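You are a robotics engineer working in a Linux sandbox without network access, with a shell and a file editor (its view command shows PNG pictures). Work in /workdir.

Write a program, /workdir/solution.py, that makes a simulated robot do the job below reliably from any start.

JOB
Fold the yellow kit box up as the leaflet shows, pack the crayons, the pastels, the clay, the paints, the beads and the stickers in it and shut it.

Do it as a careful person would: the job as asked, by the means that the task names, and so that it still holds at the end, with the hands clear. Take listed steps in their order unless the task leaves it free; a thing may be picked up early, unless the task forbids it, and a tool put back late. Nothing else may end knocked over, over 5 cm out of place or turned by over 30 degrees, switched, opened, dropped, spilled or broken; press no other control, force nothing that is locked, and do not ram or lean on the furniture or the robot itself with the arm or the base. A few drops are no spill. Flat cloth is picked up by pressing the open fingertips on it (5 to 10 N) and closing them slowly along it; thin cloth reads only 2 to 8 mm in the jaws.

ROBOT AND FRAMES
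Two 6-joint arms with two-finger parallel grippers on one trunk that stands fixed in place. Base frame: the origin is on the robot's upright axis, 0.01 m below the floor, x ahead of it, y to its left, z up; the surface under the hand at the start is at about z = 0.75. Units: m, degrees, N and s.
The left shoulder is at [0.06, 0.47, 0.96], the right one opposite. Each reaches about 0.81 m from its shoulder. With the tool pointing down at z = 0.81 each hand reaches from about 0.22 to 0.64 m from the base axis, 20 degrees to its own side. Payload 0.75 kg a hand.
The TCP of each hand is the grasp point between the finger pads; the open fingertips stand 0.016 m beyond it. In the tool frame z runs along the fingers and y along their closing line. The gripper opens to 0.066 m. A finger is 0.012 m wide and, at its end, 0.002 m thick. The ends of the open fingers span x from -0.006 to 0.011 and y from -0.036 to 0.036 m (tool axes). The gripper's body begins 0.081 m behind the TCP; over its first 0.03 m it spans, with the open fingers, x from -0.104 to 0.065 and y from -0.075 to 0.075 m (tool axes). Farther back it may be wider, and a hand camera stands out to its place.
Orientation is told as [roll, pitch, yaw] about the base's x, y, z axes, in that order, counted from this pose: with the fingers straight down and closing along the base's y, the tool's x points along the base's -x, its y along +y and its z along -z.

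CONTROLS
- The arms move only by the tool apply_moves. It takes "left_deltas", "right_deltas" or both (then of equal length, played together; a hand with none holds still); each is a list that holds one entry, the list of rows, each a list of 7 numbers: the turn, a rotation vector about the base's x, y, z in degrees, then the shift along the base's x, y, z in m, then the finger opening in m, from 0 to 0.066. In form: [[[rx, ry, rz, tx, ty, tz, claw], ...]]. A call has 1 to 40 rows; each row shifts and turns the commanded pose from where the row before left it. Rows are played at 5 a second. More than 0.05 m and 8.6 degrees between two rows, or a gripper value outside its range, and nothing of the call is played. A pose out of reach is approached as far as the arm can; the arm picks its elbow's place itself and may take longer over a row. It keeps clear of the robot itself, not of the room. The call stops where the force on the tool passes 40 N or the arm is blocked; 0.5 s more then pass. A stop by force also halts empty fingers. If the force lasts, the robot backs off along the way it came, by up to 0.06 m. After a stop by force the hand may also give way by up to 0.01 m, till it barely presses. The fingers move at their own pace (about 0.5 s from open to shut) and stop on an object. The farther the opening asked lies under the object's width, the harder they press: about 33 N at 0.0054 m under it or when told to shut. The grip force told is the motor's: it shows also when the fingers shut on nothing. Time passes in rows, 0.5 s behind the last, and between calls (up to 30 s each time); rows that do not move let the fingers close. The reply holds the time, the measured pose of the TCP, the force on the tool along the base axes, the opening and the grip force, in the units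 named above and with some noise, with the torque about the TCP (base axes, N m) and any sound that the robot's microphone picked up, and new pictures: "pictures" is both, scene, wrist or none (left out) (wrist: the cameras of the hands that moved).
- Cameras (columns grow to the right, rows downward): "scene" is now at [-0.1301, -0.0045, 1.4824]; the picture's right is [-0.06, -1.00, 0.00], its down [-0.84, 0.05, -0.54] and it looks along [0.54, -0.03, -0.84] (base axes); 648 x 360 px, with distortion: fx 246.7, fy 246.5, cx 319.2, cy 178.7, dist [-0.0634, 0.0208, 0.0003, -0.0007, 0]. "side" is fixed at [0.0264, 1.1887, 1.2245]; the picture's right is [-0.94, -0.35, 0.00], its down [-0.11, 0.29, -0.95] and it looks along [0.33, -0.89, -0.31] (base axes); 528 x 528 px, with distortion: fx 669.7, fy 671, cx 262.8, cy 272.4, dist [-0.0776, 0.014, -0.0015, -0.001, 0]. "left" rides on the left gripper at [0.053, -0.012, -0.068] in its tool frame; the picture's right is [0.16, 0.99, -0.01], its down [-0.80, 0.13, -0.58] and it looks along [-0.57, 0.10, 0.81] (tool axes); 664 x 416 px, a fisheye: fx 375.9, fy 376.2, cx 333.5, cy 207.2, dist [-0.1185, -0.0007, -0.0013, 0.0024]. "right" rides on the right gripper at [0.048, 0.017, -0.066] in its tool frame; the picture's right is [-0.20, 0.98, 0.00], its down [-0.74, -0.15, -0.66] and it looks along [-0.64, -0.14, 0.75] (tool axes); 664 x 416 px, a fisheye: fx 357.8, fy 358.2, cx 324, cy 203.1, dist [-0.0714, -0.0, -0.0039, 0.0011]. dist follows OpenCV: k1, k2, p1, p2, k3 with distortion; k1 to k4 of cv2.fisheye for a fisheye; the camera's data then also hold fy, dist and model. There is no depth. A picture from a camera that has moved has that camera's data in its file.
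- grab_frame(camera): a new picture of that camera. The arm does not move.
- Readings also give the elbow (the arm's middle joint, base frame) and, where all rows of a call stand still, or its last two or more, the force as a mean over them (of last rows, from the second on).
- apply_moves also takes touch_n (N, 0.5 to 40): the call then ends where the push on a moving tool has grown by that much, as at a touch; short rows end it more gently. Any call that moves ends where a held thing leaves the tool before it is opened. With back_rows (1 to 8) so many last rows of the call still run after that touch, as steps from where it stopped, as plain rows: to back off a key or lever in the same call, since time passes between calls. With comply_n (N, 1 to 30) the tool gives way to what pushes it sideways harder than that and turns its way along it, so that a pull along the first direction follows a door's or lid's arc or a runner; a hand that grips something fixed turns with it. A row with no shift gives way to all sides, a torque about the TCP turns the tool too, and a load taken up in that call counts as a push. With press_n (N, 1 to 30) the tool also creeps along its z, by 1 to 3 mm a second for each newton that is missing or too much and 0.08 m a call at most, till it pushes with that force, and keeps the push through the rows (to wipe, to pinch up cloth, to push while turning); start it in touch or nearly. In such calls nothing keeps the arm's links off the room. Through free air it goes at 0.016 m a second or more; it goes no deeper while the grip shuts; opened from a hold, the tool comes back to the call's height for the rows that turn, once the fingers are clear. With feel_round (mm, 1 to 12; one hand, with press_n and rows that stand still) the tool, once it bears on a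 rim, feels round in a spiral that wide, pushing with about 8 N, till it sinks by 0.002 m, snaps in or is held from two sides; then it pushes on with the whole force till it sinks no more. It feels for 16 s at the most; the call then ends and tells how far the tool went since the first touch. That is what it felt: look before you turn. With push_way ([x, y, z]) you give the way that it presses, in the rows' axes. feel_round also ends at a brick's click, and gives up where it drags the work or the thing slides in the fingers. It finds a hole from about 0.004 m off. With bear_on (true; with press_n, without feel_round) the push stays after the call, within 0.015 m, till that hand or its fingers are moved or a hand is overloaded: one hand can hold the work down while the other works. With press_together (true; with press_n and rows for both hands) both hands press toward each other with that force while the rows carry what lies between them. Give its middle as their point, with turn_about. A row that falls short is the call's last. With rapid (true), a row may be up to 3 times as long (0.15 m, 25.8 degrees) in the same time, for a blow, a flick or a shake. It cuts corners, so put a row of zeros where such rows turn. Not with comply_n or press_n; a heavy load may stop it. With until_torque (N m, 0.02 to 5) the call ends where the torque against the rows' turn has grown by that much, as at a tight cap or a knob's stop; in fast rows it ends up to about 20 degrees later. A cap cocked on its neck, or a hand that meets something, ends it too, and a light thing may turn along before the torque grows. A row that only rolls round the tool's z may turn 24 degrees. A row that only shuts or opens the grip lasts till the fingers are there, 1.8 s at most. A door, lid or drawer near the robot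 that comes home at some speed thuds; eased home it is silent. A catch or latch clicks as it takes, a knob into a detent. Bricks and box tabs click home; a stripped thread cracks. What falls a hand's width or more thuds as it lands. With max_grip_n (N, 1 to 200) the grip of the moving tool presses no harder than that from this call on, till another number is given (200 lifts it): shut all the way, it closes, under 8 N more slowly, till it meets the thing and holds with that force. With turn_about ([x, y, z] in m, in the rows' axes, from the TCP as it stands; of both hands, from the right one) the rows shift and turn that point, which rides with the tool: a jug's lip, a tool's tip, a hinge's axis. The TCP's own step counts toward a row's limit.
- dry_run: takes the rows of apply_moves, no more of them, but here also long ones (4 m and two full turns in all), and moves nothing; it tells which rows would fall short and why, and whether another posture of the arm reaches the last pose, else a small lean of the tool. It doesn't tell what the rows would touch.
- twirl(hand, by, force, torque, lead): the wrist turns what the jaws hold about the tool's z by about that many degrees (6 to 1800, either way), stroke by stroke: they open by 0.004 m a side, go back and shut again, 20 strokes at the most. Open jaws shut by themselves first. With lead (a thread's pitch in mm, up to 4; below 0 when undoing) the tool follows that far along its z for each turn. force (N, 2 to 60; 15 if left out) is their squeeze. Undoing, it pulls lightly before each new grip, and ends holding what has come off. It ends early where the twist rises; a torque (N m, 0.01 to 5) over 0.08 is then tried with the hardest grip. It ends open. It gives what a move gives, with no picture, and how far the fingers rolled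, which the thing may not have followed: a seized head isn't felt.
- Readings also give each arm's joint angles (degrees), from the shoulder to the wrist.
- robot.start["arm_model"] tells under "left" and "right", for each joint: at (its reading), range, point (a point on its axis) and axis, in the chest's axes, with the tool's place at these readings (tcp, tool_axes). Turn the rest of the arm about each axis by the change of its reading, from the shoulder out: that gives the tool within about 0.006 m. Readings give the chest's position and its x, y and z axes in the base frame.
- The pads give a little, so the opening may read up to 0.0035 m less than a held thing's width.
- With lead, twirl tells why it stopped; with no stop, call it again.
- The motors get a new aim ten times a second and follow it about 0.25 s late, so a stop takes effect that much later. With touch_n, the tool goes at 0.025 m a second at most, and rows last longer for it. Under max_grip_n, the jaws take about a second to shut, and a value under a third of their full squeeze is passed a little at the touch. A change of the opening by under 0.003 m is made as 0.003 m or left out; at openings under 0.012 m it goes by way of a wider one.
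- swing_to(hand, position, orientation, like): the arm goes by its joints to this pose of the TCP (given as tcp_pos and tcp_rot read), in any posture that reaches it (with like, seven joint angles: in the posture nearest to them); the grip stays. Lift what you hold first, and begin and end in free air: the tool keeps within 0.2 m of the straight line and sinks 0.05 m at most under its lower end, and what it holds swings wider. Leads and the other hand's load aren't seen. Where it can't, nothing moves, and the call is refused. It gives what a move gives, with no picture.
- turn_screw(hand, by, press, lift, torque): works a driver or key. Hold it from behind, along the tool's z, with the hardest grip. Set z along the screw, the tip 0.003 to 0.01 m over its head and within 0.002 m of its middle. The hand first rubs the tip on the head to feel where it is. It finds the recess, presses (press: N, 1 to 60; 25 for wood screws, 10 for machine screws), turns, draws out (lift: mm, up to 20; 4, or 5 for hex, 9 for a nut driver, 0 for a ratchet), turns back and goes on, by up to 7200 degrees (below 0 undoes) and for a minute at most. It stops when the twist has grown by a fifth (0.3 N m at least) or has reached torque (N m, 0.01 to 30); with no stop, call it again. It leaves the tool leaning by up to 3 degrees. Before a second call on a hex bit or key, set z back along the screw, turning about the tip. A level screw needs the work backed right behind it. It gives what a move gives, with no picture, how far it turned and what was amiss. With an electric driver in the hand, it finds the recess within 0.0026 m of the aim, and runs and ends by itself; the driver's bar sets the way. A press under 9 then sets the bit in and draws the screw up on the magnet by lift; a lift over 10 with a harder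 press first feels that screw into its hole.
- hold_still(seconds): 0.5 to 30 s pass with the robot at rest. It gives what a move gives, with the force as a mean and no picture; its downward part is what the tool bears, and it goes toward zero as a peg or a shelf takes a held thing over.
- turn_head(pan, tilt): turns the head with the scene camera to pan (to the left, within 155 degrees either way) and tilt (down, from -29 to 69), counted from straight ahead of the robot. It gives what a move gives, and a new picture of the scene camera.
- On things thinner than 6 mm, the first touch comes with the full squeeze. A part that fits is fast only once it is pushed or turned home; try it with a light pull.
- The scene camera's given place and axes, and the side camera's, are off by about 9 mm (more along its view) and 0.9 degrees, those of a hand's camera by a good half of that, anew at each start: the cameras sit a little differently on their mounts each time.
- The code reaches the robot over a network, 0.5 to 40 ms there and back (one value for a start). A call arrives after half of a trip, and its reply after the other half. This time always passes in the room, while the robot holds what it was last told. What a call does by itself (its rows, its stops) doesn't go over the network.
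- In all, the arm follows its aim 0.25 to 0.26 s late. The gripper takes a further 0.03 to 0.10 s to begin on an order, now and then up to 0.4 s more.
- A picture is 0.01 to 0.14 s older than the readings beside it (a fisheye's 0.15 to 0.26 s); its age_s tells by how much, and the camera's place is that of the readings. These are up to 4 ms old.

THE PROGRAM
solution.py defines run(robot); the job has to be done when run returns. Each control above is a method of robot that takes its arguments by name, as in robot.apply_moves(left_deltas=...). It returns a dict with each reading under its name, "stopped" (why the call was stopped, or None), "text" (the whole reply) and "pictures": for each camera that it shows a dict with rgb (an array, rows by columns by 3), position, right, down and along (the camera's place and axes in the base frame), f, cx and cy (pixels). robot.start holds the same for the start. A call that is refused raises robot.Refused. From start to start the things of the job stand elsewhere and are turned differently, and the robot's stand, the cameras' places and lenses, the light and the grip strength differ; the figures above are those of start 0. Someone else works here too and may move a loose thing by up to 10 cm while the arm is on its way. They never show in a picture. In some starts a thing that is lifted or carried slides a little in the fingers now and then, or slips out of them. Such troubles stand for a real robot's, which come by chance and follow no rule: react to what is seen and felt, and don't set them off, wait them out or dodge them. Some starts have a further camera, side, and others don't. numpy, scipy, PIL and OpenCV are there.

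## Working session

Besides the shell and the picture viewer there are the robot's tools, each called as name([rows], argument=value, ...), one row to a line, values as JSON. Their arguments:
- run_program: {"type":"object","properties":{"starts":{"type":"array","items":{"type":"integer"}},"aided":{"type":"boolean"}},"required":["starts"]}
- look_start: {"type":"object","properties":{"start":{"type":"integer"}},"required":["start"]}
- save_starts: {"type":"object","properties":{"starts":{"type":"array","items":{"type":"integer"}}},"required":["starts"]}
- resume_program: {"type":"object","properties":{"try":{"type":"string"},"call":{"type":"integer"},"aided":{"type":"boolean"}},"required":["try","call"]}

Start 0 reads:
time_s: 0.0
left_tcp_pos: [0.3384, 0.0989, 1.0451]
left_tcp_rot: [0.8, 0.6, -0.3]
left_wrist_force: [0.4, -0.8, 0.3]
left_torque: [-0.01, 0.01, 0.01]
left_width: 0.0659
left_gripper_force: 0.0
left_joint angles: [53.1, 22.3, 0.0, 62.0, 0.0, 96.7, 52.8]
left_elbow: [0.1611, 0.3349, 1.215]
right_tcp_pos: [0.3211, -0.1466, 1.0536]
right_tcp_rot: [-0.7, 0.5, 0.3]
right_wrist_force: [-0.9, 0.5, 0.3]
right_torque: [-0.02, -0.02, -0.02]
right_width: 0.0659
right_gripper_force: 0.2
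right_joint angles: [51.1, 11.6, 0.0, 76.1, 0.0, 93.1, 50.8]
right_elbow: [0.1352, -0.378, 1.2419]
chest position: [0.0001, -0.0, 0.9601]
chest axes: [[1.0, 0.0, 0.0], [0.0, 1.0, 0.0], [0.0, 0.0, 1.0]]
head pan, tilt: [-3.4, 57.0]
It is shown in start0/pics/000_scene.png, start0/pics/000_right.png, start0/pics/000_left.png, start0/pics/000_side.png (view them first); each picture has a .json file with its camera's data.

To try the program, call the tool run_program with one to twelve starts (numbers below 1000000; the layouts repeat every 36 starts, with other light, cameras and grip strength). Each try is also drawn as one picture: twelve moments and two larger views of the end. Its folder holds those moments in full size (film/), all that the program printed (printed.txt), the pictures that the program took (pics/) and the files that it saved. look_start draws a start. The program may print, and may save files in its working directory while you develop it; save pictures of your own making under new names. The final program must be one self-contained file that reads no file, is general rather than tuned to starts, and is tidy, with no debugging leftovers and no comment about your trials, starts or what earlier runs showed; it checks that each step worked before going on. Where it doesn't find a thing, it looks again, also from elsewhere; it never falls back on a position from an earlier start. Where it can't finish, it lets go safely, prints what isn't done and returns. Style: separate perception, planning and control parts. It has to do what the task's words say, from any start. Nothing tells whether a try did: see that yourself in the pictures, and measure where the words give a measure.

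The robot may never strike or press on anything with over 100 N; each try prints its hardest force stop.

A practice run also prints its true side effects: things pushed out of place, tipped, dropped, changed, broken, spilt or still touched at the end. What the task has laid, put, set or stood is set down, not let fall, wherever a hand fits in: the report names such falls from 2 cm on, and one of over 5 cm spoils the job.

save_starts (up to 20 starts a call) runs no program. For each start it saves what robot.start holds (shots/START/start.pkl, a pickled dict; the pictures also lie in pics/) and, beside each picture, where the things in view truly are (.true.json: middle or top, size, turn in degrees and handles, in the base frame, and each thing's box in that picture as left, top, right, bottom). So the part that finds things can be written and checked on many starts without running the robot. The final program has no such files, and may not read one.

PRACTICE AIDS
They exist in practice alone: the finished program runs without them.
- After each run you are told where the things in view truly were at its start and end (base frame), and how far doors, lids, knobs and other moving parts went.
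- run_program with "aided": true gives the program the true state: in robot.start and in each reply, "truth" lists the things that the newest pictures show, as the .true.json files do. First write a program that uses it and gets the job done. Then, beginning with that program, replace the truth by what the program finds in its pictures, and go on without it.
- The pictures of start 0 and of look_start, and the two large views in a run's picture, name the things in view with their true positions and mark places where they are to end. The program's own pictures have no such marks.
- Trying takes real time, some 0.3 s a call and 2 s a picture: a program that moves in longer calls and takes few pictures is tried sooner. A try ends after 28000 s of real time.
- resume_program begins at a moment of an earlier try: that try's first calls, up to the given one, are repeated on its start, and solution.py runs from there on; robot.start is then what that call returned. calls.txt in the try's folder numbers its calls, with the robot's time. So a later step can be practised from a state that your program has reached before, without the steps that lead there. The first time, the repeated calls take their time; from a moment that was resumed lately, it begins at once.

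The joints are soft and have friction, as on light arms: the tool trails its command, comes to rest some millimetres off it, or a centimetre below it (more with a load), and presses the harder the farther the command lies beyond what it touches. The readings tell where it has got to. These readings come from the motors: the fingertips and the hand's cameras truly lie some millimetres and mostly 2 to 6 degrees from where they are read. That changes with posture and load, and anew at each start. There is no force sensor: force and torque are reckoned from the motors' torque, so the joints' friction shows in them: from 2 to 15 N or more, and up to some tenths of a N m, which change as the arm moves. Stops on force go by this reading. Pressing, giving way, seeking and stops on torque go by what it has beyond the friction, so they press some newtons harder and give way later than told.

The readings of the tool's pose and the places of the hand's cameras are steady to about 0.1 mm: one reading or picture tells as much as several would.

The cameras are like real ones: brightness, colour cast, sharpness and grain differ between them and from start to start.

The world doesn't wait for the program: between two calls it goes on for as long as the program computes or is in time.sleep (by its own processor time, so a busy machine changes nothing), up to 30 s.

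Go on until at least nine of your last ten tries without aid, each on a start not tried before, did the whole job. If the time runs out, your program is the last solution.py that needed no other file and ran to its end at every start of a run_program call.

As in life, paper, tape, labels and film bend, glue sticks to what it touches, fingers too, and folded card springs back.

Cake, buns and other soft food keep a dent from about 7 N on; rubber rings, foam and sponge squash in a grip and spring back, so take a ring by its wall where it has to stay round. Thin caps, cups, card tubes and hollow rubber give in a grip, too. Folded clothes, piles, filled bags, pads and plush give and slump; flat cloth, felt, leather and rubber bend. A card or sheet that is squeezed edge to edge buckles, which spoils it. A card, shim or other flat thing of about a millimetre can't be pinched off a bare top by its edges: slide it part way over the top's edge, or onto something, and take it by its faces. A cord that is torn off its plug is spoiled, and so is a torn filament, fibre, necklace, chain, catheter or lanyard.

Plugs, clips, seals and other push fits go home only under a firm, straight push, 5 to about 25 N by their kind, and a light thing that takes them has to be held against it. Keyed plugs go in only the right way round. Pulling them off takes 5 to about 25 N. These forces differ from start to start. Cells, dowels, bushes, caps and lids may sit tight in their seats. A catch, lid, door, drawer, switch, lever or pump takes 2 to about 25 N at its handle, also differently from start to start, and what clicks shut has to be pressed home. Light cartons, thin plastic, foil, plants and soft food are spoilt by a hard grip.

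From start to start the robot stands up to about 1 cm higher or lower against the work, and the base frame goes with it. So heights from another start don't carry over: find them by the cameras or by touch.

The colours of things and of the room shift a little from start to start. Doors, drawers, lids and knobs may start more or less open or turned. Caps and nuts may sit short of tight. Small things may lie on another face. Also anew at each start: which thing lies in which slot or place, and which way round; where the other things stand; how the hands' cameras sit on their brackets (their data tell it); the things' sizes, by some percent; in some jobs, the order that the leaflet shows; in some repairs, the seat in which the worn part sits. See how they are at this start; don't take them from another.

```bash
cd /workdir; ls -laR . | head -50; for f in start0/pics/*.json; do echo $f; cat $f; echo; done; nproc; free -g; python3 -V; pip list 2>/dev/null
```

```text
.:
total 16
drwxr-xr-x  4 agent agent 4096 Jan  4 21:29 .
drwxr-xr-x 22 root  root  4096 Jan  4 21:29 ..
drwxr-xr-x  2 agent agent 4096 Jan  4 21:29 pics
drwxr-xr-x  3 agent agent 4096 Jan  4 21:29 start0

./pics:
total 8
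drwxr-xr-x 2 agent agent 4096 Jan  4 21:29 .
drwxr-xr-x 4 agent agent 4096 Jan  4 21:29 ..

./start0:
total 12
drwxr-xr-x 3 agent agent 4096 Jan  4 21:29 .
drwxr-xr-x 4 agent agent 4096 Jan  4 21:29 ..
drwxr-xr-x 2 agent agent 4096 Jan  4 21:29 pics

./start0/pics:
total 1496
drwxr-xr-x 2 agent agent   4096 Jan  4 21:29 .
drwxr-xr-x 3 agent agent   4096 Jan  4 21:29 ..
-rw-r--r-- 1 agent agent    273 Jan  1  1970 000_left.json
-rw-r--r-- 1 agent agent 389966 Jan  1  1970 000_left.png
-rw-r--r-- 1 agent agent    275 Jan  1  1970 000_right.json
-rw-r--r-- 1 agent agent 427519 Jan  1  1970 000_right.png
-rw-r--r-- 1 agent agent    280 Jan  1  1970 000_scene.json
-rw-r--r-- 1 agent agent 331015 Jan  1  1970 000_scene.png
-rw-r--r-- 1 agent agent    277 Jan  1  1970 000_side.json
-rw-r--r-- 1 agent agent 351898 Jan  1  1970 000_side.png
start0/pics/000_left.json
{"position": [0.286, 0.0856, 1.115], "right": [-0.1578, 0.9872, 0.0263], "down": [0.8105, 0.1142, 0.5745], "along": [0.5641, 0.112, -0.8181], "f": 375.9, "cx": 333.5, "cy": 207.2, "fy": 376.2, "dist": [-0.1185, -0.0007, -0.0013, 0.0024], "model": "fisheye", "age_s": 0.186}
start0/pics/000_right.json
{"position": [0.2741, -0.1275, 1.1203], "right": [0.1975, 0.9802, -0.0163], "down": [0.7442, -0.1391, 0.6533], "along": [0.6381, -0.141, -0.7569], "f": 357.8, "cx": 324.0, "cy": 203.1, "fy": 358.2, "dist": [-0.0714, -0.0, -0.0039, 0.0011], "model": "fisheye", "age_s": 0.217}
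start0/pics/000_scene.json
{"position": [-0.1301, -0.0045, 1.4824], "right": [-0.0593, -0.9982, 0.0], "down": [-0.8372, 0.0497, -0.5447], "along": [0.5437, -0.0323, -0.8386], "f": 246.7, "cx": 319.2, "cy": 178.7, "fy": 246.5, "dist": [-0.0634, 0.0208, 0.0003, -0.0007, 0], "model": "radial", "age_s": 0.126}
start0/pics/000_side.json
{"position": [0.0264, 1.1887, 1.2245], "right": [-0.9374, -0.3483, 0.0], "down": [-0.1065, 0.2866, -0.9521], "along": [0.3316, -0.8925, -0.3057], "f": 669.7, "cx": 262.8, "cy": 272.4, "fy": 671.0, "dist": [-0.0776, 0.014, -0.0015, -0.001, 0], "model": "radial", "age_s": 0.102}
2
               total        used        free      shared  buff/cache   available
Mem:               3           0           3           0           0           3
Swap:              0           0           0
Python 3.13.15
```

View /workdir/start0/pics/000_scene.png

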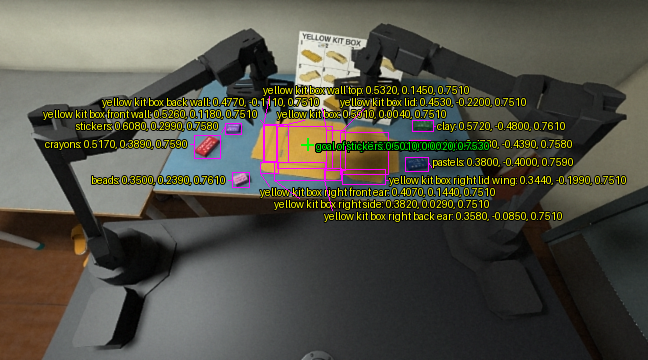

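View /workdir/start0/pics/000_right.png

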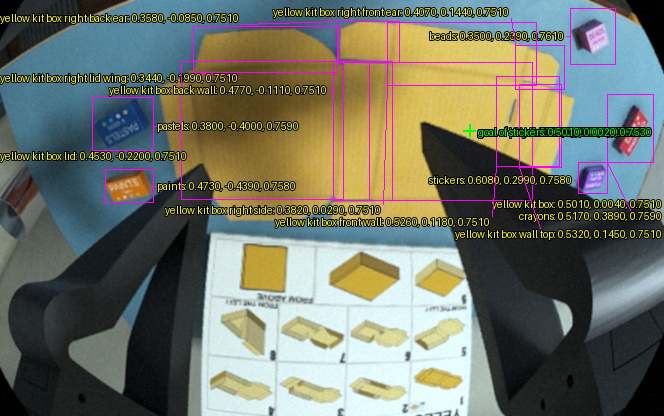

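View /workdir/start0/pics/000_left.png

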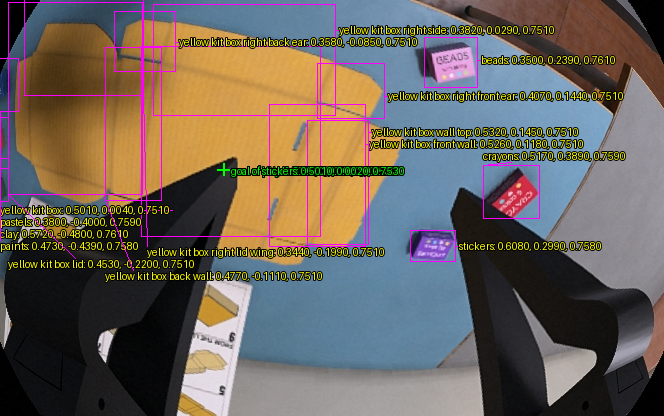

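View /workdir/start0/pics/000_side.png

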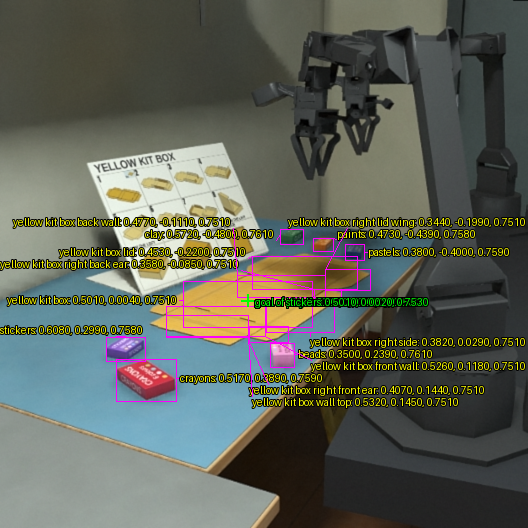

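save_starts(starts=[0,1,2,3,4,5,6,7,8,9,10,11,12,13,14,15,16,17,18,19])

```text
shots/0: start.pkl, pics/000_scene.true.json, pics/000_right.true.json, pics/000_left.true.json, pics/000_side.true.json
shots/1: start.pkl, pics/000_scene.true.json, pics/000_right.true.json, pics/000_left.true.json, pics/000_side.true.json
shots/2: start.pkl, pics/000_scene.true.json, pics/000_right.true.json, pics/000_left.true.json, pics/000_side.true.json
shots/3: start.pkl, pics/000_scene.true.json, pics/000_right.true.json, pics/000_left.true.json, pics/000_side.true.json
shots/4: start.pkl, pics/000_scene.true.json, pics/000_right.true.json, pics/000_left.true.json, pics/000_side.true.json
shots/5: start.pkl, pics/000_scene.true.json, pics/000_right.true.json, pics/000_left.true.json, pics/000_side.true.json
shots/6: start.pkl, pics/000_scene.true.json, pics/000_right.true.json, pics/000_left.true.json, pics/000_side.true.json
shots/7: start.pkl, pics/000_scene.true.json, pics/000_right.true.json, pics/000_left.true.json, pics/000_side.true.json
shots/8: start.pkl, pics/000_scene.true.json, pics/000_right.true.json, pics/000_left.true.json, pics/000_side.true.json
shots/9: start.pkl, pics/000_scene.true.json, pics/000_right.true.json, pics/000_left.true.json, pics/000_side.true.json
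shots/10: start.pkl, pics/000_scene.true.json, pics/000_right.true.json, pics/000_left.true.json, pics/000_side.true.json
shots/11: start.pkl, pics/000_scene.true.json, pics/000_right.true.json, pics/000_left.true.json, pics/000_side.true.json
shots/12: start.pkl, pics/000_scene.true.json, pics/000_right.true.json, pics/000_left.true.json, pics/000_side.true.json
shots/13: start.pkl, pics/000_scene.true.json, pics/000_right.true.json, pics/000_left.true.json, pics/000_side.true.json
shots/14: start.pkl, pics/000_scene.true.json, pics/000_right.true.json, pics/000_left.true.json, pics/000_side.true.json
shots/15: start.pkl, pics/000_scene.true.json, pics/000_right.true.json, pics/000_left.true.json, pics/000_side.true.json
shots/16: start.pkl, pics/000_scene.true.json, pics/000_right.true.json, pics/000_left.true.json, pics/000_side.true.json
shots/17: start.pkl, pics/000_scene.true.json, pics/000_right.true.json, pics/000_left.true.json, pics/000_side.true.json
shots/18: start.pkl, pics/000_scene.true.json, pics/000_right.true.json, pics/000_left.true.json, pics/000_side.true.json
shots/19: start.pkl, pics/000_scene.true.json, pics/000_right.true.json, pics/000_left.true.json, pics/000_side.true.json
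```

```bash
cd /workdir; ls shots/0 shots/0/pics; python3 -c "
import json,pickle
d=json.load(open('shots/0/pics/000_scene.true.json'))
print(type(d))
if isinstance(d,dict):
    for k,v in d.items():
        if isinstance(v,list):
            print(k)
            for x in v: print('   ',x)
        else: print(k,v)
else:
    for x in d: print(x)
s=pickle.load(open('shots/0/start.pkl','rb'))
for k,v in s.items():
    if k!='pictures': print(k,':',v)
for k,v in s['pictures'].items(): print(k,{a:b for a,b in v.items() if a!='rgb'})
"; python3 -c "
import numpy,scipy,cv2,PIL;print(numpy.__version__,scipy.__version__,cv2.__version__,PIL.__version__)
import pkgutil;print([m.name for m in pkgutil.iter_modules() if 'site-packages' in str(m.module_finder)])"
```

```text
shots/0:
pics
start.pkl

shots/0/pics:
000_left.json
000_left.png
000_left.true.json
000_right.json
000_right.png
000_right.true.json
000_scene.json
000_scene.png
000_scene.true.json
000_side.json
000_side.png
000_side.true.json
<class 'dict'>
time_s 0.0
things
    {'name': 'yellow kit box', 'centre': [0.501, 0.004, 0.751], 'size': [0.193, 0.183, 0.003], 'yaw': 168.0, 'tilt': 0, 'foot_top_z': [0.75, 0.753], 'box': [277, 126, 332, 168]}
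    {'name': 'crayons', 'centre': [0.517, 0.389, 0.759], 'size': [0.087, 0.051, 0.019], 'yaw': -29.0, 'tilt': 0, 'foot_top_z': [0.75, 0.769], 'box': [194, 135, 220, 158]}
    {'name': 'yellow kit box inside', 'top': [0.501, 0.002, 0.753], 'size': [0.166, 0.146], 'yaw': 168.0}
    {'name': 'pastels', 'centre': [0.38, -0.4, 0.759], 'size': [0.071, 0.04, 0.018], 'yaw': -83.0, 'tilt': 0, 'foot_top_z': [0.75, 0.768], 'box': [405, 157, 428, 171]}
    {'name': 'clay', 'centre': [0.572, -0.48, 0.761], 'size': [0.072, 0.037, 0.021], 'yaw': 84.0, 'tilt': 0, 'foot_top_z': [0.75, 0.771], 'box': [412, 120, 433, 131]}
    {'name': 'paints', 'centre': [0.473, -0.439, 0.758], 'size': [0.067, 0.035, 0.017], 'yaw': 89.0, 'tilt': 0, 'foot_top_z': [0.75, 0.767], 'box': [409, 140, 430, 150]}
    {'name': 'beads', 'centre': [0.35, 0.239, 0.761], 'size': [0.045, 0.034, 0.022], 'yaw': 116.0, 'tilt': 0, 'foot_top_z': [0.75, 0.772], 'box': [232, 172, 249, 187]}
    {'name': 'stickers', 'centre': [0.608, 0.299, 0.758], 'size': [0.053, 0.041, 0.017], 'yaw': -93.0, 'tilt': 0, 'foot_top_z': [0.75, 0.767], 'box': [225, 123, 241, 134]}
    {'name': 'yellow kit box right front ear', 'centre': [0.407, 0.144, 0.751], 'handles': [[0.416, 0.165, 0.751]], 'moves': 'turns', 'axis': [0.98, -0.21, 0.0], 'pivot': [0.4, 0.115, 0.751], 'now': -0.0, 'shut_open': [90.0, 0.0], 'box': [260, 162, 278, 173]}
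    {'name': 'yellow kit box right side', 'centre': [0.382, 0.029, 0.751], 'moves': 'turns', 'axis': [0.21, 0.98, 0.0], 'pivot': [0.407, 0.024, 0.751], 'now': 0.0, 'shut_open': [90.0, 0.0], 'box': [274, 162, 325, 180]}
    {'name': 'yellow kit box right lid wing', 'centre': [0.344, -0.199, 0.751], 'handles': [[0.327, -0.208, 0.751]], 'moves': 'turns', 'axis': [0.21, 0.98, 0.0], 'pivot': [0.363, -0.2, 0.751], 'now': 0.0, 'shut_open': [90.0, 0.0], 'box': [342, 169, 385, 184]}
    {'name': 'yellow kit box right back ear', 'centre': [0.358, -0.085, 0.751], 'handles': [[0.358, -0.107, 0.751]], 'moves': 'turns', 'axis': [-0.98, 0.21, 0.0], 'pivot': [0.363, -0.057, 0.751], 'now': 0.0, 'shut_open': [90.0, 0.0], 'box': [324, 168, 341, 180]}
    {'name': 'yellow kit box lid', 'centre': [0.453, -0.22, 0.751], 'moves': 'turns', 'axis': [-0.98, 0.21, 0.0], 'pivot': [0.472, -0.135, 0.751], 'now': 0.0, 'shut_open': [90.0, 0.0], 'box': [340, 132, 388, 174]}
    {'name': 'yellow kit box back wall', 'centre': [0.477, -0.111, 0.751], 'moves': 'turns', 'axis': [-0.98, 0.21, 0.0], 'pivot': [0.482, -0.086, 0.751], 'now': -0.0, 'shut_open': [90.0, 0.0], 'box': [326, 130, 345, 170]}
    {'name': 'yellow kit box front wall', 'centre': [0.526, 0.118, 0.751], 'moves': 'turns', 'axis': [0.98, -0.21, 0.0], 'pivot': [0.521, 0.093, 0.751], 'now': -0.0, 'shut_open': [90.0, 0.0], 'box': [264, 124, 288, 162]}
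    {'name': 'yellow kit box wall top', 'centre': [0.532, 0.145, 0.751], 'moves': 'turns', 'axis': [0.98, -0.21, 0.0], 'pivot': [0.531, 0.142, 0.751], 'now': -0.0, 'shut_open': [90.0, 0.0], 'box': [263, 125, 276, 161]}
stopped : None
text : time_s: 0.0
left_tcp_pos: [0.3384, 0.0989, 1.0451]
left_tcp_rot: [0.8, 0.6, -0.3]
left_wrist_force: [0.4, -0.8, 0.3]
left_torque: [-0.01, 0.01, 0.01]
left_width: 0.0659
left_gripper_force: 0.0
left_joint angles: [53.1, 22.3, 0.0, 62.0, 0.0, 96.7, 52.8]
left_elbow: [0.1611, 0.3349, 1.215]
right_tcp_pos: [0.3211, -0.1466, 1.0536]
right_tcp_rot: [-0.7, 0.5, 0.3]
right_wrist_force: [-0.9, 0.5, 0.3]
right_torque: [-0.02, -0.02, -0.02]
right_width: 0.0659
right_gripper_force: 0.2
right_joint angles: [51.1, 11.6, 0.0, 76.1, 0.0, 93.1, 50.8]
right_elbow: [0.1352, -0.378, 1.2419]
chest position: [0.0001, -0.0, 0.9601]
chest axes: [[1.0, 0.0, 0.0], [0.0, 1.0, 0.0], [0.0, 0.0, 1.0]]
head pan, tilt: [-3.4, 57.0]
time_s : 0.0
left_tcp_pos : [0.3384, 0.0989, 1.0451]
left_tcp_rot : [0.8, 0.6, -0.3]
left_wrist_force : [0.4, -0.8, 0.3]
left_torque : [-0.01, 0.01, 0.01]
left_width : 0.0659
left_gripper_force : 0.0
left_joint angles : [53.1, 22.3, 0.0, 62.0, 0.0, 96.7, 52.8]
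left_elbow : [0.1611, 0.3349, 1.215]
right_tcp_pos : [0.3211, -0.1466, 1.0536]
right_tcp_rot : [-0.7, 0.5, 0.3]
right_wrist_force : [-0.9, 0.5, 0.3]
right_torque : [-0.02, -0.02, -0.02]
right_width : 0.0659
right_gripper_force : 0.2
right_joint angles : [51.1, 11.6, 0.0, 76.1, 0.0, 93.1, 50.8]
right_elbow : [0.1352, -0.378, 1.2419]
chest position : [0.0001, -0.0, 0.9601]
chest axes : [[1.0, 0.0, 0.0], [0.0, 1.0, 0.0], [0.0, 0.0, 1.0]]
head pan, tilt : [-3.4, 57.0]
arm_model : {'left': {'at': [53.12, 22.3, 0.0, 62.01, -0.01, 96.7, 52.81], 'range': [[-175.0, 175.0], [-104.0, 70.0], [0.0, 0.0], [2.0, 178.0], [-175.0, 175.0], [-105.0, 126.0], [-175.0, 175.0]], 'point': [[0.06, 0.47, -0.0481], [0.06, 0.47, 0.0], [0.06, 0.47, 0.0], [0.1614, 0.3349, 0.255], [0.2808, 0.1757, 0.2748], [0.3405, 0.0961, 0.2847], [0.3394, 0.0976, 0.18]], 'axis': [[0.0, 0.0, -1.0], [0.7999, 0.6002, 0.0], [0.0, 0.0, 0.0], [0.7999, 0.6002, 0.0], [-0.5972, 0.7959, -0.0992], [0.7999, 0.6002, 0.0001], [0.0104, -0.0141, 0.9998]], 'slides': [False, False, False, False, False, False, False], 'tcp': [0.3385, 0.0989, 0.085], 'tool_axes': [[-0.9999, 0.0044, 0.0097], [0.0046, 0.9999, 0.014], [-0.0096, 0.0141, -0.9999]]}, 'right': {'at': [51.07, 11.64, 0.0, 76.14, 0.0, 93.07, 50.77], 'range': [[-175.0, 175.0], [-104.0, 70.0], [0.0, 0.0], [2.0, 178.0], [-175.0, 175.0], [-105.0, 126.0], [-175.0, 175.0]], 'point': [[0.06, -0.47, -0.048], [0.06, -0.47, 0.0], [0.06, -0.47, 0.0], [0.1347, -0.3776, 0.2818], [0.2603, -0.2221, 0.2896], [0.3231, -0.1444, 0.2935], [0.3221, -0.1456, 0.1887]], 'axis': [[0.0, 0.0, 1.0], [-0.7779, 0.6284, 0.0], [0.0, 0.0, 0.0], [-0.7779, 0.6284, 0.0], [0.6279, 0.7773, 0.0388], [-0.7779, 0.6284, 0.0001], [-0.0093, -0.0114, -0.9999]], 'slides': [False, False, False, False, False, False, False], 'tcp':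 [0.3213, -0.1466, 0.0937], 'tool_axes': [[-1.0, -0.0044, 0.0085], [-0.0045, 0.9999, -0.0114], [-0.0085, -0.0114, -0.9999]]}}
scene {'position': array([-0.1301, -0.0045,  1.4824]), 'right': array([-0.0593, -0.9982,  0.    ]), 'down': array([-0.8372,  0.0497, -0.5447]), 'along': array([ 0.5437, -0.0323, -0.8386]), 'f': 246.7, 'cx': 319.2, 'cy': 178.7, 'fy': 246.5, 'dist': array([-0.0634,  0.0208,  0.0003, -0.0007,  0.    ]), 'model': 'radial', 'age_s': 0.126}
right {'position': array([ 0.2741, -0.1275,  1.1203]), 'right': array([ 0.1975,  0.9802, -0.0163]), 'down': array([ 0.7442, -0.1391,  0.6533]), 'along': array([ 0.6381, -0.141 , -0.7569]), 'f': 357.8, 'cx': 324.0, 'cy': 203.1, 'fy': 358.2, 'dist': array([-0.0714, -0.    , -0.0039,  0.0011]), 'model': 'fisheye', 'age_s': 0.217}
left {'position': array([0.286 , 0.0856, 1.115 ]), 'right': array([-0.1578,  0.9872,  0.0263]), 'down': array([0.8105, 0.1142, 0.5745]), 'along': array([ 0.5641,  0.112 , -0.8181]), 'f': 375.9, 'cx': 333.5, 'cy': 207.2, 'fy': 376.2, 'dist': array([-0.1185, -0.0007, -0.0013,  0.0024]), 'model': 'fisheye', 'age_s': 0.186}
side {'position': array([0.0264, 1.1887, 1.2245]), 'right': array([-0.9374, -0.3483,  0.    ]), 'down': array([-0.1065,  0.2866, -0.9521]), 'along': array([ 0.3316, -0.8925, -0.3057]), 'f': 669.7, 'cx': 262.8, 'cy': 272.4, 'fy': 671.0, 'dist': array([-0.0776,  0.014 , -0.0015, -0.001 ,  0.    ]), 'model': 'radial', 'age_s': 0.102}
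2.3.5 1.16.1 4.12.0 12.3.0
['OpenGL', 'PIL', 'absl', 'etils', 'fsspec', 'glfw', 'importlib_resources', 'mujoco', 'numpy', 'scipy', 'typing_extensions', 'zipp']
```

```bash
cd /workdir; mkdir -p v; python3 -c "
import cv2,numpy as np
ims=[cv2.resize(cv2.imread(f'shots/{i}/pics/000_scene.png')[10:230,130:520],None,fx=1.25,fy=1.25,interpolation=cv2.INTER_CUBIC) for i in range(20)]
cv2.imwrite('v/m.png',np.vstack([np.hstack(ims[i*4:i*4+4]) for i in range(5)]))
"
```

```text
(no output)
```

View /workdir/v/m.png

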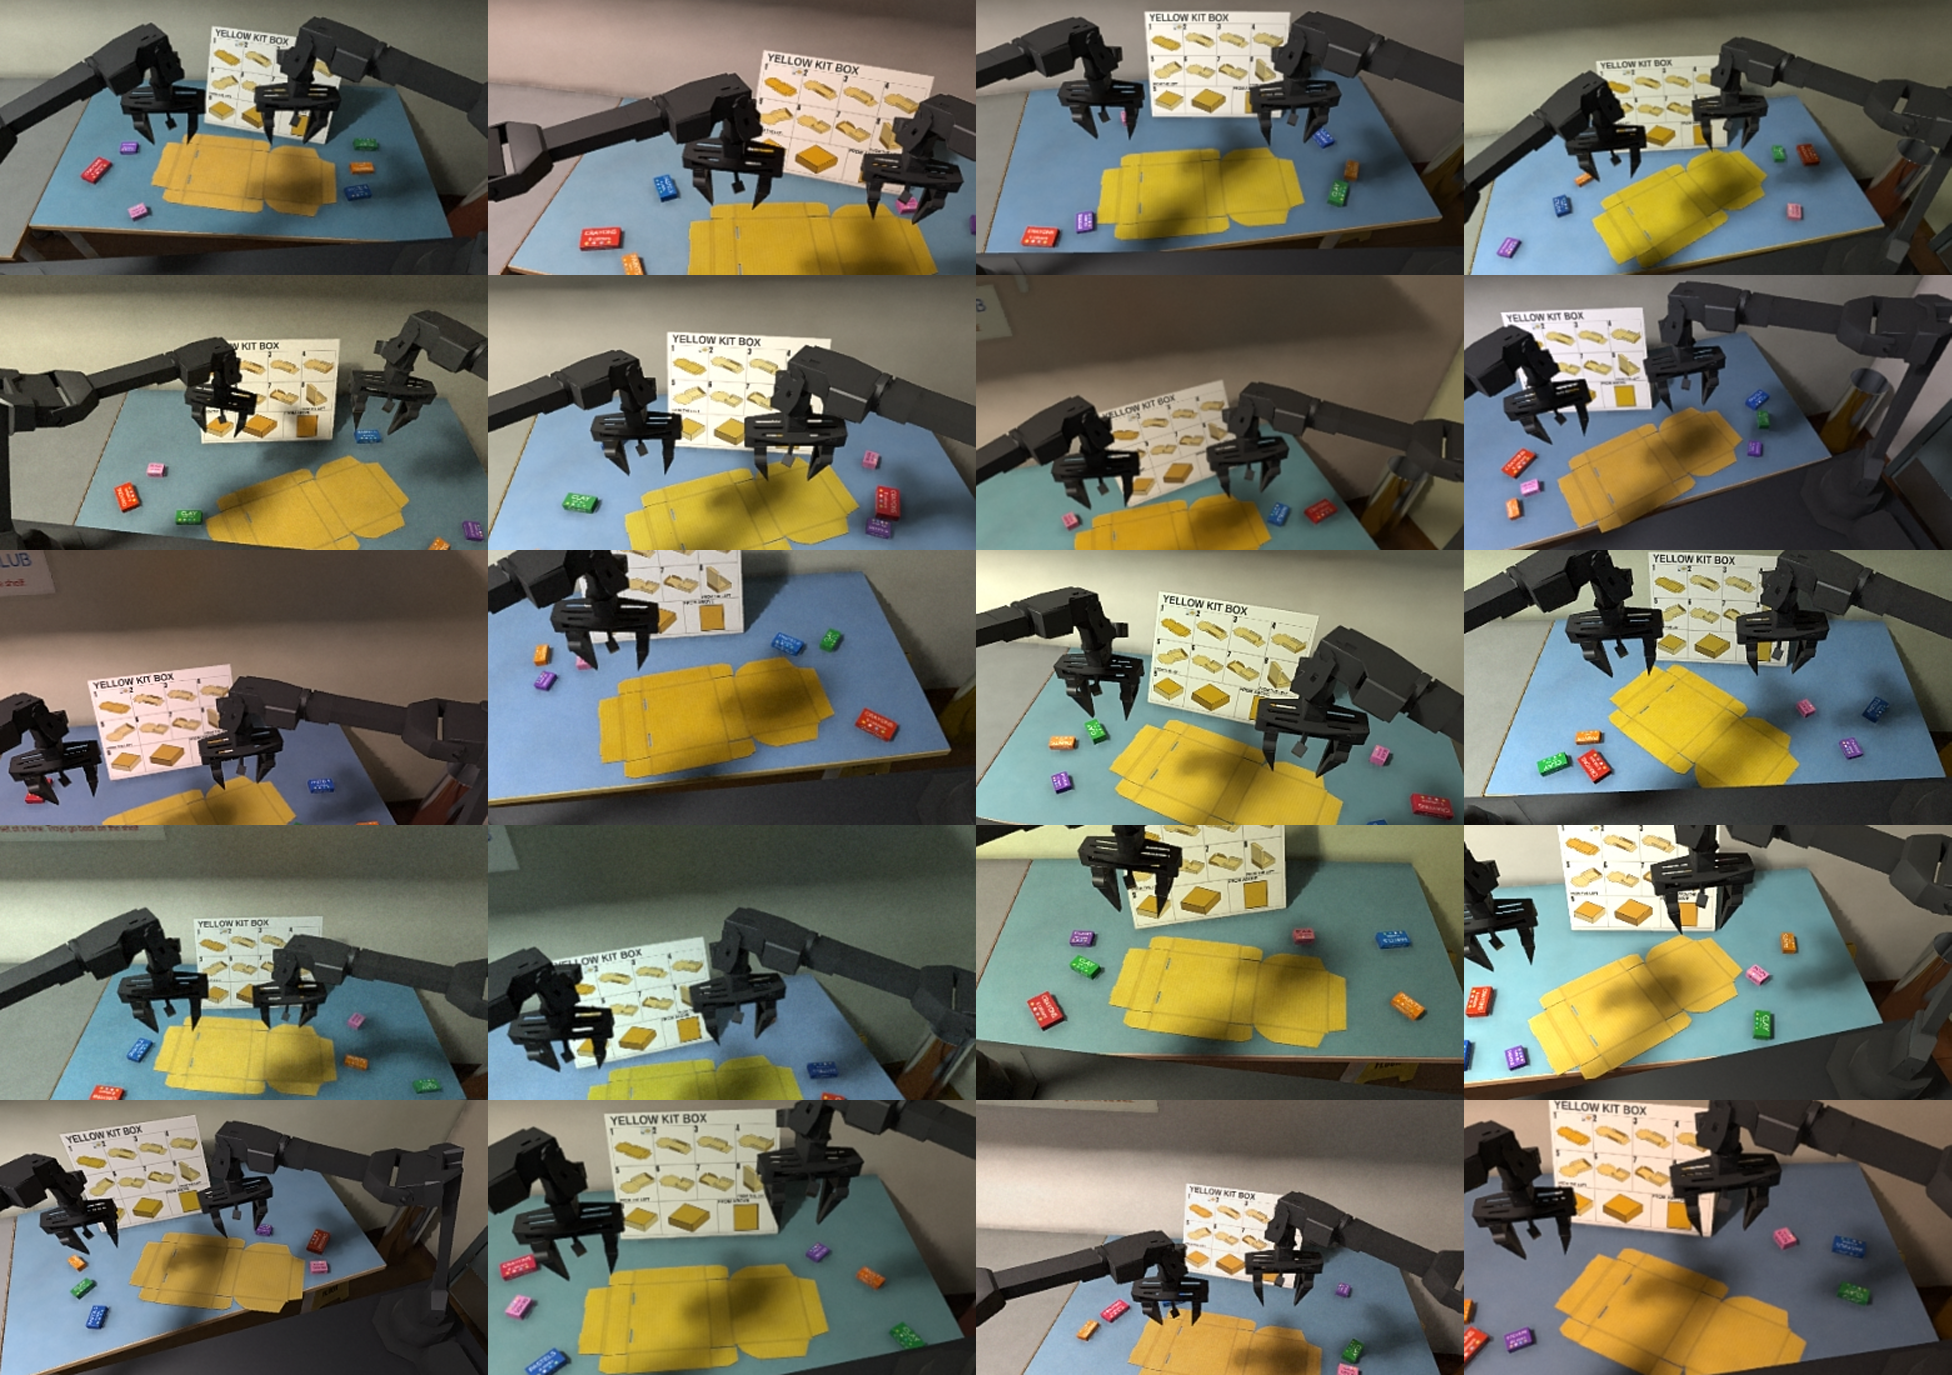

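save_starts(starts=[20,21,22,23,24,25,26,27,28,29,30,31,32,33,34,35,36,37,38,39])

```text
shots/20: start.pkl, pics/000_scene.true.json, pics/000_right.true.json, pics/000_left.true.json, pics/000_side.true.json
shots/21: start.pkl, pics/000_scene.true.json, pics/000_right.true.json, pics/000_left.true.json, pics/000_side.true.json
shots/22: start.pkl, pics/000_scene.true.json, pics/000_right.true.json, pics/000_left.true.json, pics/000_side.true.json
shots/23: start.pkl, pics/000_scene.true.json, pics/000_right.true.json, pics/000_left.true.json, pics/000_side.true.json
shots/24: start.pkl, pics/000_scene.true.json, pics/000_right.true.json, pics/000_left.true.json, pics/000_side.true.json
shots/25: start.pkl, pics/000_scene.true.json, pics/000_right.true.json, pics/000_left.true.json, pics/000_side.true.json
shots/26: start.pkl, pics/000_scene.true.json, pics/000_right.true.json, pics/000_left.true.json, pics/000_side.true.json
shots/27: start.pkl, pics/000_scene.true.json, pics/000_right.true.json, pics/000_left.true.json, pics/000_side.true.json
shots/28: start.pkl, pics/000_scene.true.json, pics/000_right.true.json, pics/000_left.true.json, pics/000_side.true.json
shots/29: start.pkl, pics/000_scene.true.json, pics/000_right.true.json, pics/000_left.true.json, pics/000_side.true.json
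shots/30: start.pkl, pics/000_scene.true.json, pics/000_right.true.json, pics/000_left.true.json, pics/000_side.true.json
shots/31: start.pkl, pics/000_scene.true.json, pics/000_right.true.json, pics/000_left.true.json, pics/000_side.true.json
shots/32: start.pkl, pics/000_scene.true.json, pics/000_right.true.json, pics/000_left.true.json, pics/000_side.true.json
shots/33: start.pkl, pics/000_scene.true.json, pics/000_right.true.json, pics/000_left.true.json, pics/000_side.true.json
shots/34: start.pkl, pics/000_scene.true.json, pics/000_right.true.json, pics/000_left.true.json, pics/000_side.true.json
shots/35: start.pkl, pics/000_scene.true.json, pics/000_right.true.json, pics/000_left.true.json, pics/000_side.true.json
shots/36: start.pkl, pics/000_scene.true.json, pics/000_right.true.json, pics/000_left.true.json, pics/000_side.true.json
shots/37: start.pkl, pics/000_scene.true.json, pics/000_right.true.json, pics/000_left.true.json, pics/000_side.true.json
shots/38: start.pkl, pics/000_scene.true.json, pics/000_right.true.json, pics/000_left.true.json, pics/000_side.true.json
shots/39: start.pkl, pics/000_scene.true.json, pics/000_right.true.json, pics/000_left.true.json, pics/000_side.true.json
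```

```bash
cd /workdir; python3 -c "
import json,glob
seen={}
for c in ['scene','left','right','side']:
    d=json.load(open(f'shots/0/pics/000_{c}.true.json'))
    print(c,[t['name'] for t in d['things']])
for i in range(40):
    T={}
    for f in glob.glob(f'shots/{i}/pics/*.true.json'):
        for t in json.load(open(f))['things']: T[t['name']]=t; seen[t['name']]=seen.get(t['name'],0)+1
    b=T['yellow kit box']
    print(i,b['centre'],b['size'],b['yaw'],T['yellow kit box inside']['size'],len(glob.glob(f'shots/{i}/pics/*side.png')),' '.join('%s(%.2f,%.2f)'%(n[:3],*T[n]['centre'][:2]) for n in ['crayons','pastels','clay','paints','beads','stickers'] if n in T))
print(seen)
"
```

```text
scene ['yellow kit box', 'crayons', 'yellow kit box inside', 'pastels', 'clay', 'paints', 'beads', 'stickers', 'yellow kit box right front ear', 'yellow kit box right side', 'yellow kit box right lid wing', 'yellow kit box right back ear', 'yellow kit box lid', 'yellow kit box back wall', 'yellow kit box front wall', 'yellow kit box wall top']
left ['yellow kit box', 'crayons', 'yellow kit box inside', 'pastels', 'clay', 'paints', 'beads', 'stickers', 'yellow kit box right front ear', 'yellow kit box right side', 'yellow kit box right lid wing', 'yellow kit box right back ear', 'yellow kit box lid', 'yellow kit box back wall', 'yellow kit box front wall', 'yellow kit box wall top']
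right ['yellow kit box', 'crayons', 'yellow kit box inside', 'pastels', 'clay', 'paints', 'beads', 'stickers', 'yellow kit box right front ear', 'yellow kit box right side', 'yellow kit box right lid wing', 'yellow kit box right back ear', 'yellow kit box lid', 'yellow kit box back wall', 'yellow kit box front wall', 'yellow kit box wall top']
side ['yellow kit box', 'crayons', 'yellow kit box inside', 'pastels', 'clay', 'paints', 'beads', 'stickers', 'yellow kit box right front ear', 'yellow kit box right side', 'yellow kit box right lid wing', 'yellow kit box right back ear', 'yellow kit box lid', 'yellow kit box back wall', 'yellow kit box front wall', 'yellow kit box wall top']
0 [0.501, 0.004, 0.751] [0.193, 0.183, 0.003] 168.0 [0.166, 0.146] 1 cra(0.52,0.39) pas(0.38,-0.40) cla(0.57,-0.48) pai(0.47,-0.44) bea(0.35,0.24) sti(0.61,0.30)
1 [0.439, 0.0, 0.75] [0.193, 0.183, 0.003] -169.0 [0.166, 0.146] 1 cra(0.40,0.41) pas(0.59,0.30) cla(0.33,-0.35) pai(0.34,0.30) bea(0.62,-0.32) sti(0.58,-0.49)
2 [0.41, 0.113, 0.738] [0.193, 0.183, 0.003] -176.0 [0.166, 0.146] 1 cra(0.26,0.44) pas(0.60,-0.34) cla(0.39,-0.34) pai(0.47,-0.40) bea(0.69,0.27) sti(0.31,0.33)
3 [0.436, -0.042, 0.743] [0.193, 0.183, 0.003] -158.0 [0.166, 0.146] 1 cra(0.55,-0.57) pas(0.52,0.26) cla(0.58,-0.47) pai(0.62,0.19) bea(0.33,-0.42) sti(0.40,0.41)
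4 [0.296, -0.051, 0.735] [0.193, 0.183, 0.003] -151.0 [0.166, 0.146] 1 cra(0.32,0.40) pas(0.64,-0.30) cla(0.28,0.21) pai(0.25,-0.44) bea(0.42,0.34) sti(0.32,-0.55)
5 [0.435, 0.031, 0.738] [0.193, 0.183, 0.003] -161.0 [0.166, 0.146] 1 cra(0.49,-0.40) pas(0.71,0.31) cla(0.49,0.36) pai(0.32,0.41) bea(0.64,-0.40) sti(0.41,-0.36)
6 [0.433, 0.084, 0.734] [0.193, 0.183, 0.003] -176.0 [0.166, 0.146] 1 cra(0.45,-0.46) pas(0.46,-0.33) cla(0.29,0.40) pai(0.41,0.31) bea(0.55,0.30) sti(0.28,-0.30)
7 [0.388, 0.007, 0.734] [0.193, 0.183, 0.003] -169.0 [0.166, 0.146] 1 cra(0.54,0.32) pas(0.52,-0.48) cla(0.43,-0.45) pai(0.38,0.35) bea(0.43,0.29) sti(0.34,-0.37)
8 [0.404, 0.017, 0.734] [0.193, 0.183, 0.003] -170.0 [0.166, 0.146] 1 cra(0.67,0.37) pas(0.48,-0.46) cla(0.33,-0.34) pai(0.30,-0.52) bea(0.36,0.33) sti(0.50,0.41)
9 [0.421, 0.06, 0.745] [0.193, 0.183, 0.003] -173.0 [0.166, 0.146] 1 cra(0.35,-0.39) pas(0.63,-0.23) cla(0.63,-0.35) pai(0.66,0.44) bea(0.62,0.32) sti(0.56,0.41)
10 [0.459, 0.161, 0.751] [0.193, 0.183, 0.003] 166.0 [0.166, 0.146] 1 cra(0.48,-0.41) pas(0.37,-0.28) cla(0.53,0.45) pai(0.47,0.52) bea(0.61,-0.30) sti(0.35,0.47)
11 [0.462, 0.087, 0.74] [0.193, 0.183, 0.003] 138.0 [0.166, 0.146] 1 cra(0.29,0.30) pas(0.45,-0.48) cla(0.30,0.41) pai(0.39,0.33) bea(0.46,-0.28) sti(0.32,-0.37)
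12 [0.443, 0.044, 0.739] [0.193, 0.183, 0.003] 171.0 [0.166, 0.146] 1 cra(0.30,0.37) pas(0.46,0.30) cla(0.27,-0.54) pai(0.36,-0.37) bea(0.53,-0.42) sti(0.64,0.32)
13 [0.427, 0.007, 0.742] [0.193, 0.183, 0.003] 177.0 [0.166, 0.146] 1 cra(0.32,-0.40) pas(0.45,-0.43) cla(0.38,0.39) pai(0.68,-0.34) bea(0.41,0.24) sti(0.26,0.24)
14 [0.443, 0.137, 0.734] [0.193, 0.183, 0.003] 178.0 [0.166, 0.146] 1 cra(0.32,0.47) pas(0.65,-0.35) cla(0.46,0.42) pai(0.44,-0.36) bea(0.63,-0.12) sti(0.55,0.46)
15 [0.416, 0.029, 0.733] [0.193, 0.183, 0.003] -159.0 [0.166, 0.146] 1 cra(0.51,0.36) pas(0.36,0.40) cla(0.28,-0.32) pai(0.54,-0.49) bea(0.44,-0.36) sti(0.33,0.27)
16 [0.485, 0.047, 0.747] [0.193, 0.183, 0.003] 156.0 [0.166, 0.146] 1 cra(0.47,-0.38) pas(0.38,0.36) cla(0.50,0.40) pai(0.62,0.43) bea(0.36,-0.34) sti(0.57,-0.22)
17 [0.42, -0.011, 0.749] [0.193, 0.183, 0.003] 173.0 [0.166, 0.146] 1 cra(0.64,0.34) pas(0.34,0.26) cla(0.24,-0.51) pai(0.42,-0.51) bea(0.51,0.33) sti(0.53,-0.41)
18 [0.419, 0.081, 0.736] [0.193, 0.183, 0.003] 166.0 [0.166, 0.146] 1 cra(0.58,0.37) pas(0.63,0.18) cla(0.39,-0.37) pai(0.50,0.44) bea(0.32,-0.34) sti(0.66,-0.41)
19 [0.41, 0.016, 0.734] [0.193, 0.183, 0.003] 145.0 [0.166, 0.146] 1 cra(0.36,0.41) pas(0.52,-0.51) cla(0.37,-0.47) pai(0.46,0.43) bea(0.57,-0.35) sti(0.37,0.30)
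20 [0.361, -0.043, 0.739] [0.193, 0.183, 0.003] 153.0 [0.166, 0.146] 1 cra(0.27,0.44) pas(0.63,-0.38) cla(0.51,0.42) pai(0.65,-0.17) bea(0.41,-0.45) sti(0.27,0.29)
21 [0.438, 0.023, 0.746] [0.193, 0.183, 0.003] 147.0 [0.166, 0.146] 1 cra(0.66,0.37) pas(0.54,0.34) cla(0.43,0.44) pai(0.35,-0.34) bea(0.41,-0.43) sti(0.54,-0.35)
22 [0.364, 0.208, 0.736] [0.193, 0.183, 0.003] -179.0 [0.166, 0.146] 1 cra(0.42,0.52) pas(0.44,-0.21) cla(0.27,0.46) pai(0.24,0.55) bea(0.39,-0.30) sti(0.54,-0.38)
23 [0.419, 0.139, 0.739] [0.193, 0.183, 0.003] 164.0 [0.166, 0.146] 1 cra(0.44,-0.26) pas(0.54,0.43) cla(0.52,-0.44) pai(0.63,0.26) bea(0.60,-0.27) sti(0.27,0.35)
24 [0.428, 0.062, 0.739] [0.193, 0.183, 0.003] 136.0 [0.166, 0.146] 1 cra(0.34,-0.35) pas(0.56,-0.49) cla(0.34,0.30) pai(0.49,-0.18) bea(0.56,0.34) sti(0.47,0.31)
25 [0.452, 0.08, 0.751] [0.193, 0.183, 0.003] 155.0 [0.166, 0.146] 1 cra(0.54,-0.36) pas(0.63,-0.27) cla(0.47,-0.45) pai(0.39,0.48) bea(0.69,0.36) sti(0.31,0.22)
26 [0.411, -0.036, 0.733] [0.193, 0.183, 0.003] 161.0 [0.166, 0.146] 1 cra(0.62,0.23) pas(0.38,0.25) cla(0.30,-0.48) pai(0.50,0.34) bea(0.48,-0.54) sti(0.46,-0.44)
27 [0.359, 0.084, 0.736] [0.193, 0.183, 0.003] 178.0 [0.166, 0.146] 1 cra(0.41,-0.41) pas(0.69,-0.36) cla(0.64,0.34) pai(0.24,0.37) bea(0.54,-0.46) sti(0.41,0.37)
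28 [0.427, 0.01, 0.75] [0.193, 0.183, 0.003] 157.0 [0.166, 0.146] 1 cra(0.46,0.42) pas(0.49,-0.40) cla(0.59,-0.39) pai(0.69,0.34) bea(0.40,-0.47) sti(0.47,0.27)
29 [0.418, -0.062, 0.741] [0.193, 0.183, 0.003] -171.0 [0.166, 0.146] 1 cra(0.29,-0.51) pas(0.28,-0.38) cla(0.44,-0.57) pai(0.49,0.17) bea(0.59,0.22) sti(0.34,0.33)
30 [0.473, 0.088, 0.748] [0.193, 0.183, 0.003] -170.0 [0.166, 0.146] 1 cra(0.38,0.38) pas(0.47,-0.41) cla(0.54,0.46) pai(0.65,0.44) bea(0.42,-0.33) sti(0.35,-0.27)
31 [0.428, 0.065, 0.751] [0.193, 0.183, 0.003] 174.0 [0.166, 0.146] 1 cra(0.37,0.35) pas(0.61,0.35) cla(0.42,-0.43) pai(0.48,0.44) bea(0.52,-0.45) sti(0.37,-0.34)
32 [0.478, 0.03, 0.732] [0.193, 0.183, 0.003] 177.0 [0.166, 0.146] 1 cra(0.35,0.40) pas(0.49,-0.47) cla(0.71,0.41) pai(0.50,-0.38) bea(0.53,0.39) sti(0.37,-0.44)
33 [0.425, 0.105, 0.734] [0.193, 0.183, 0.003] -168.0 [0.166, 0.146] 1 cra(0.63,-0.29) pas(0.54,0.41) cla(0.42,0.35) pai(0.32,-0.25) bea(0.52,-0.44) sti(0.24,0.45)
34 [0.432, -0.041, 0.732] [0.193, 0.183, 0.003] -172.0 [0.166, 0.146] 1 cra(0.55,0.32) pas(0.46,-0.48) cla(0.31,-0.36) pai(0.36,0.34) bea(0.32,-0.51) sti(0.65,0.28)
35 [0.468, 0.047, 0.738] [0.193, 0.183, 0.003] -175.0 [0.166, 0.146] 1 cra(0.38,0.32) pas(0.61,-0.47) cla(0.69,0.43) pai(0.65,0.28) bea(0.32,-0.30) sti(0.44,-0.42)
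36 [0.501, 0.004, 0.751] [0.193, 0.183, 0.003] 168.0 [0.166, 0.146] 1 cra(0.52,0.39) pas(0.38,-0.40) cla(0.57,-0.48) pai(0.47,-0.44) bea(0.35,0.24) sti(0.61,0.30)
37 [0.439, 0.0, 0.75] [0.193, 0.183, 0.003] -169.0 [0.166, 0.146] 1 cra(0.40,0.41) pas(0.59,0.30) cla(0.33,-0.35) pai(0.34,0.30) bea(0.62,-0.32) sti(0.58,-0.49)
38 [0.41, 0.113, 0.738] [0.193, 0.183, 0.003] -176.0 [0.166, 0.146] 1 cra(0.26,0.44) pas(0.60,-0.34) cla(0.39,-0.34) pai(0.47,-0.40) bea(0.69,0.27) sti(0.31,0.33)
39 [0.436, -0.042, 0.743] [0.193, 0.183, 0.003] -158.0 [0.166, 0.146] 1 cra(0.55,-0.57) pas(0.52,0.26) cla(0.58,-0.47) pai(0.62,0.19) bea(0.33,-0.42) sti(0.40,0.41)
{'yellow kit box': 160, 'crayons': 160, 'yellow kit box inside': 160, 'pastels': 160, 'clay': 160, 'paints': 160, 'beads': 160, 'stickers': 160, 'yellow kit box right front ear': 144, 'yellow kit box right side': 128, 'yellow kit box right lid wing': 124, 'yellow kit box right back ear': 116, 'yellow kit box lid': 112, 'yellow kit box back wall': 92, 'yellow kit box front wall': 140, 'yellow kit box wall top': 128, 'yellow kit box inner wall': 112, 'yellow kit box left front ear': 48, 'yellow kit box left side': 32, 'yellow kit box left back ear': 24, 'yellow kit box left lid wing': 32, 'yellow kit box lid flap': 48}
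```

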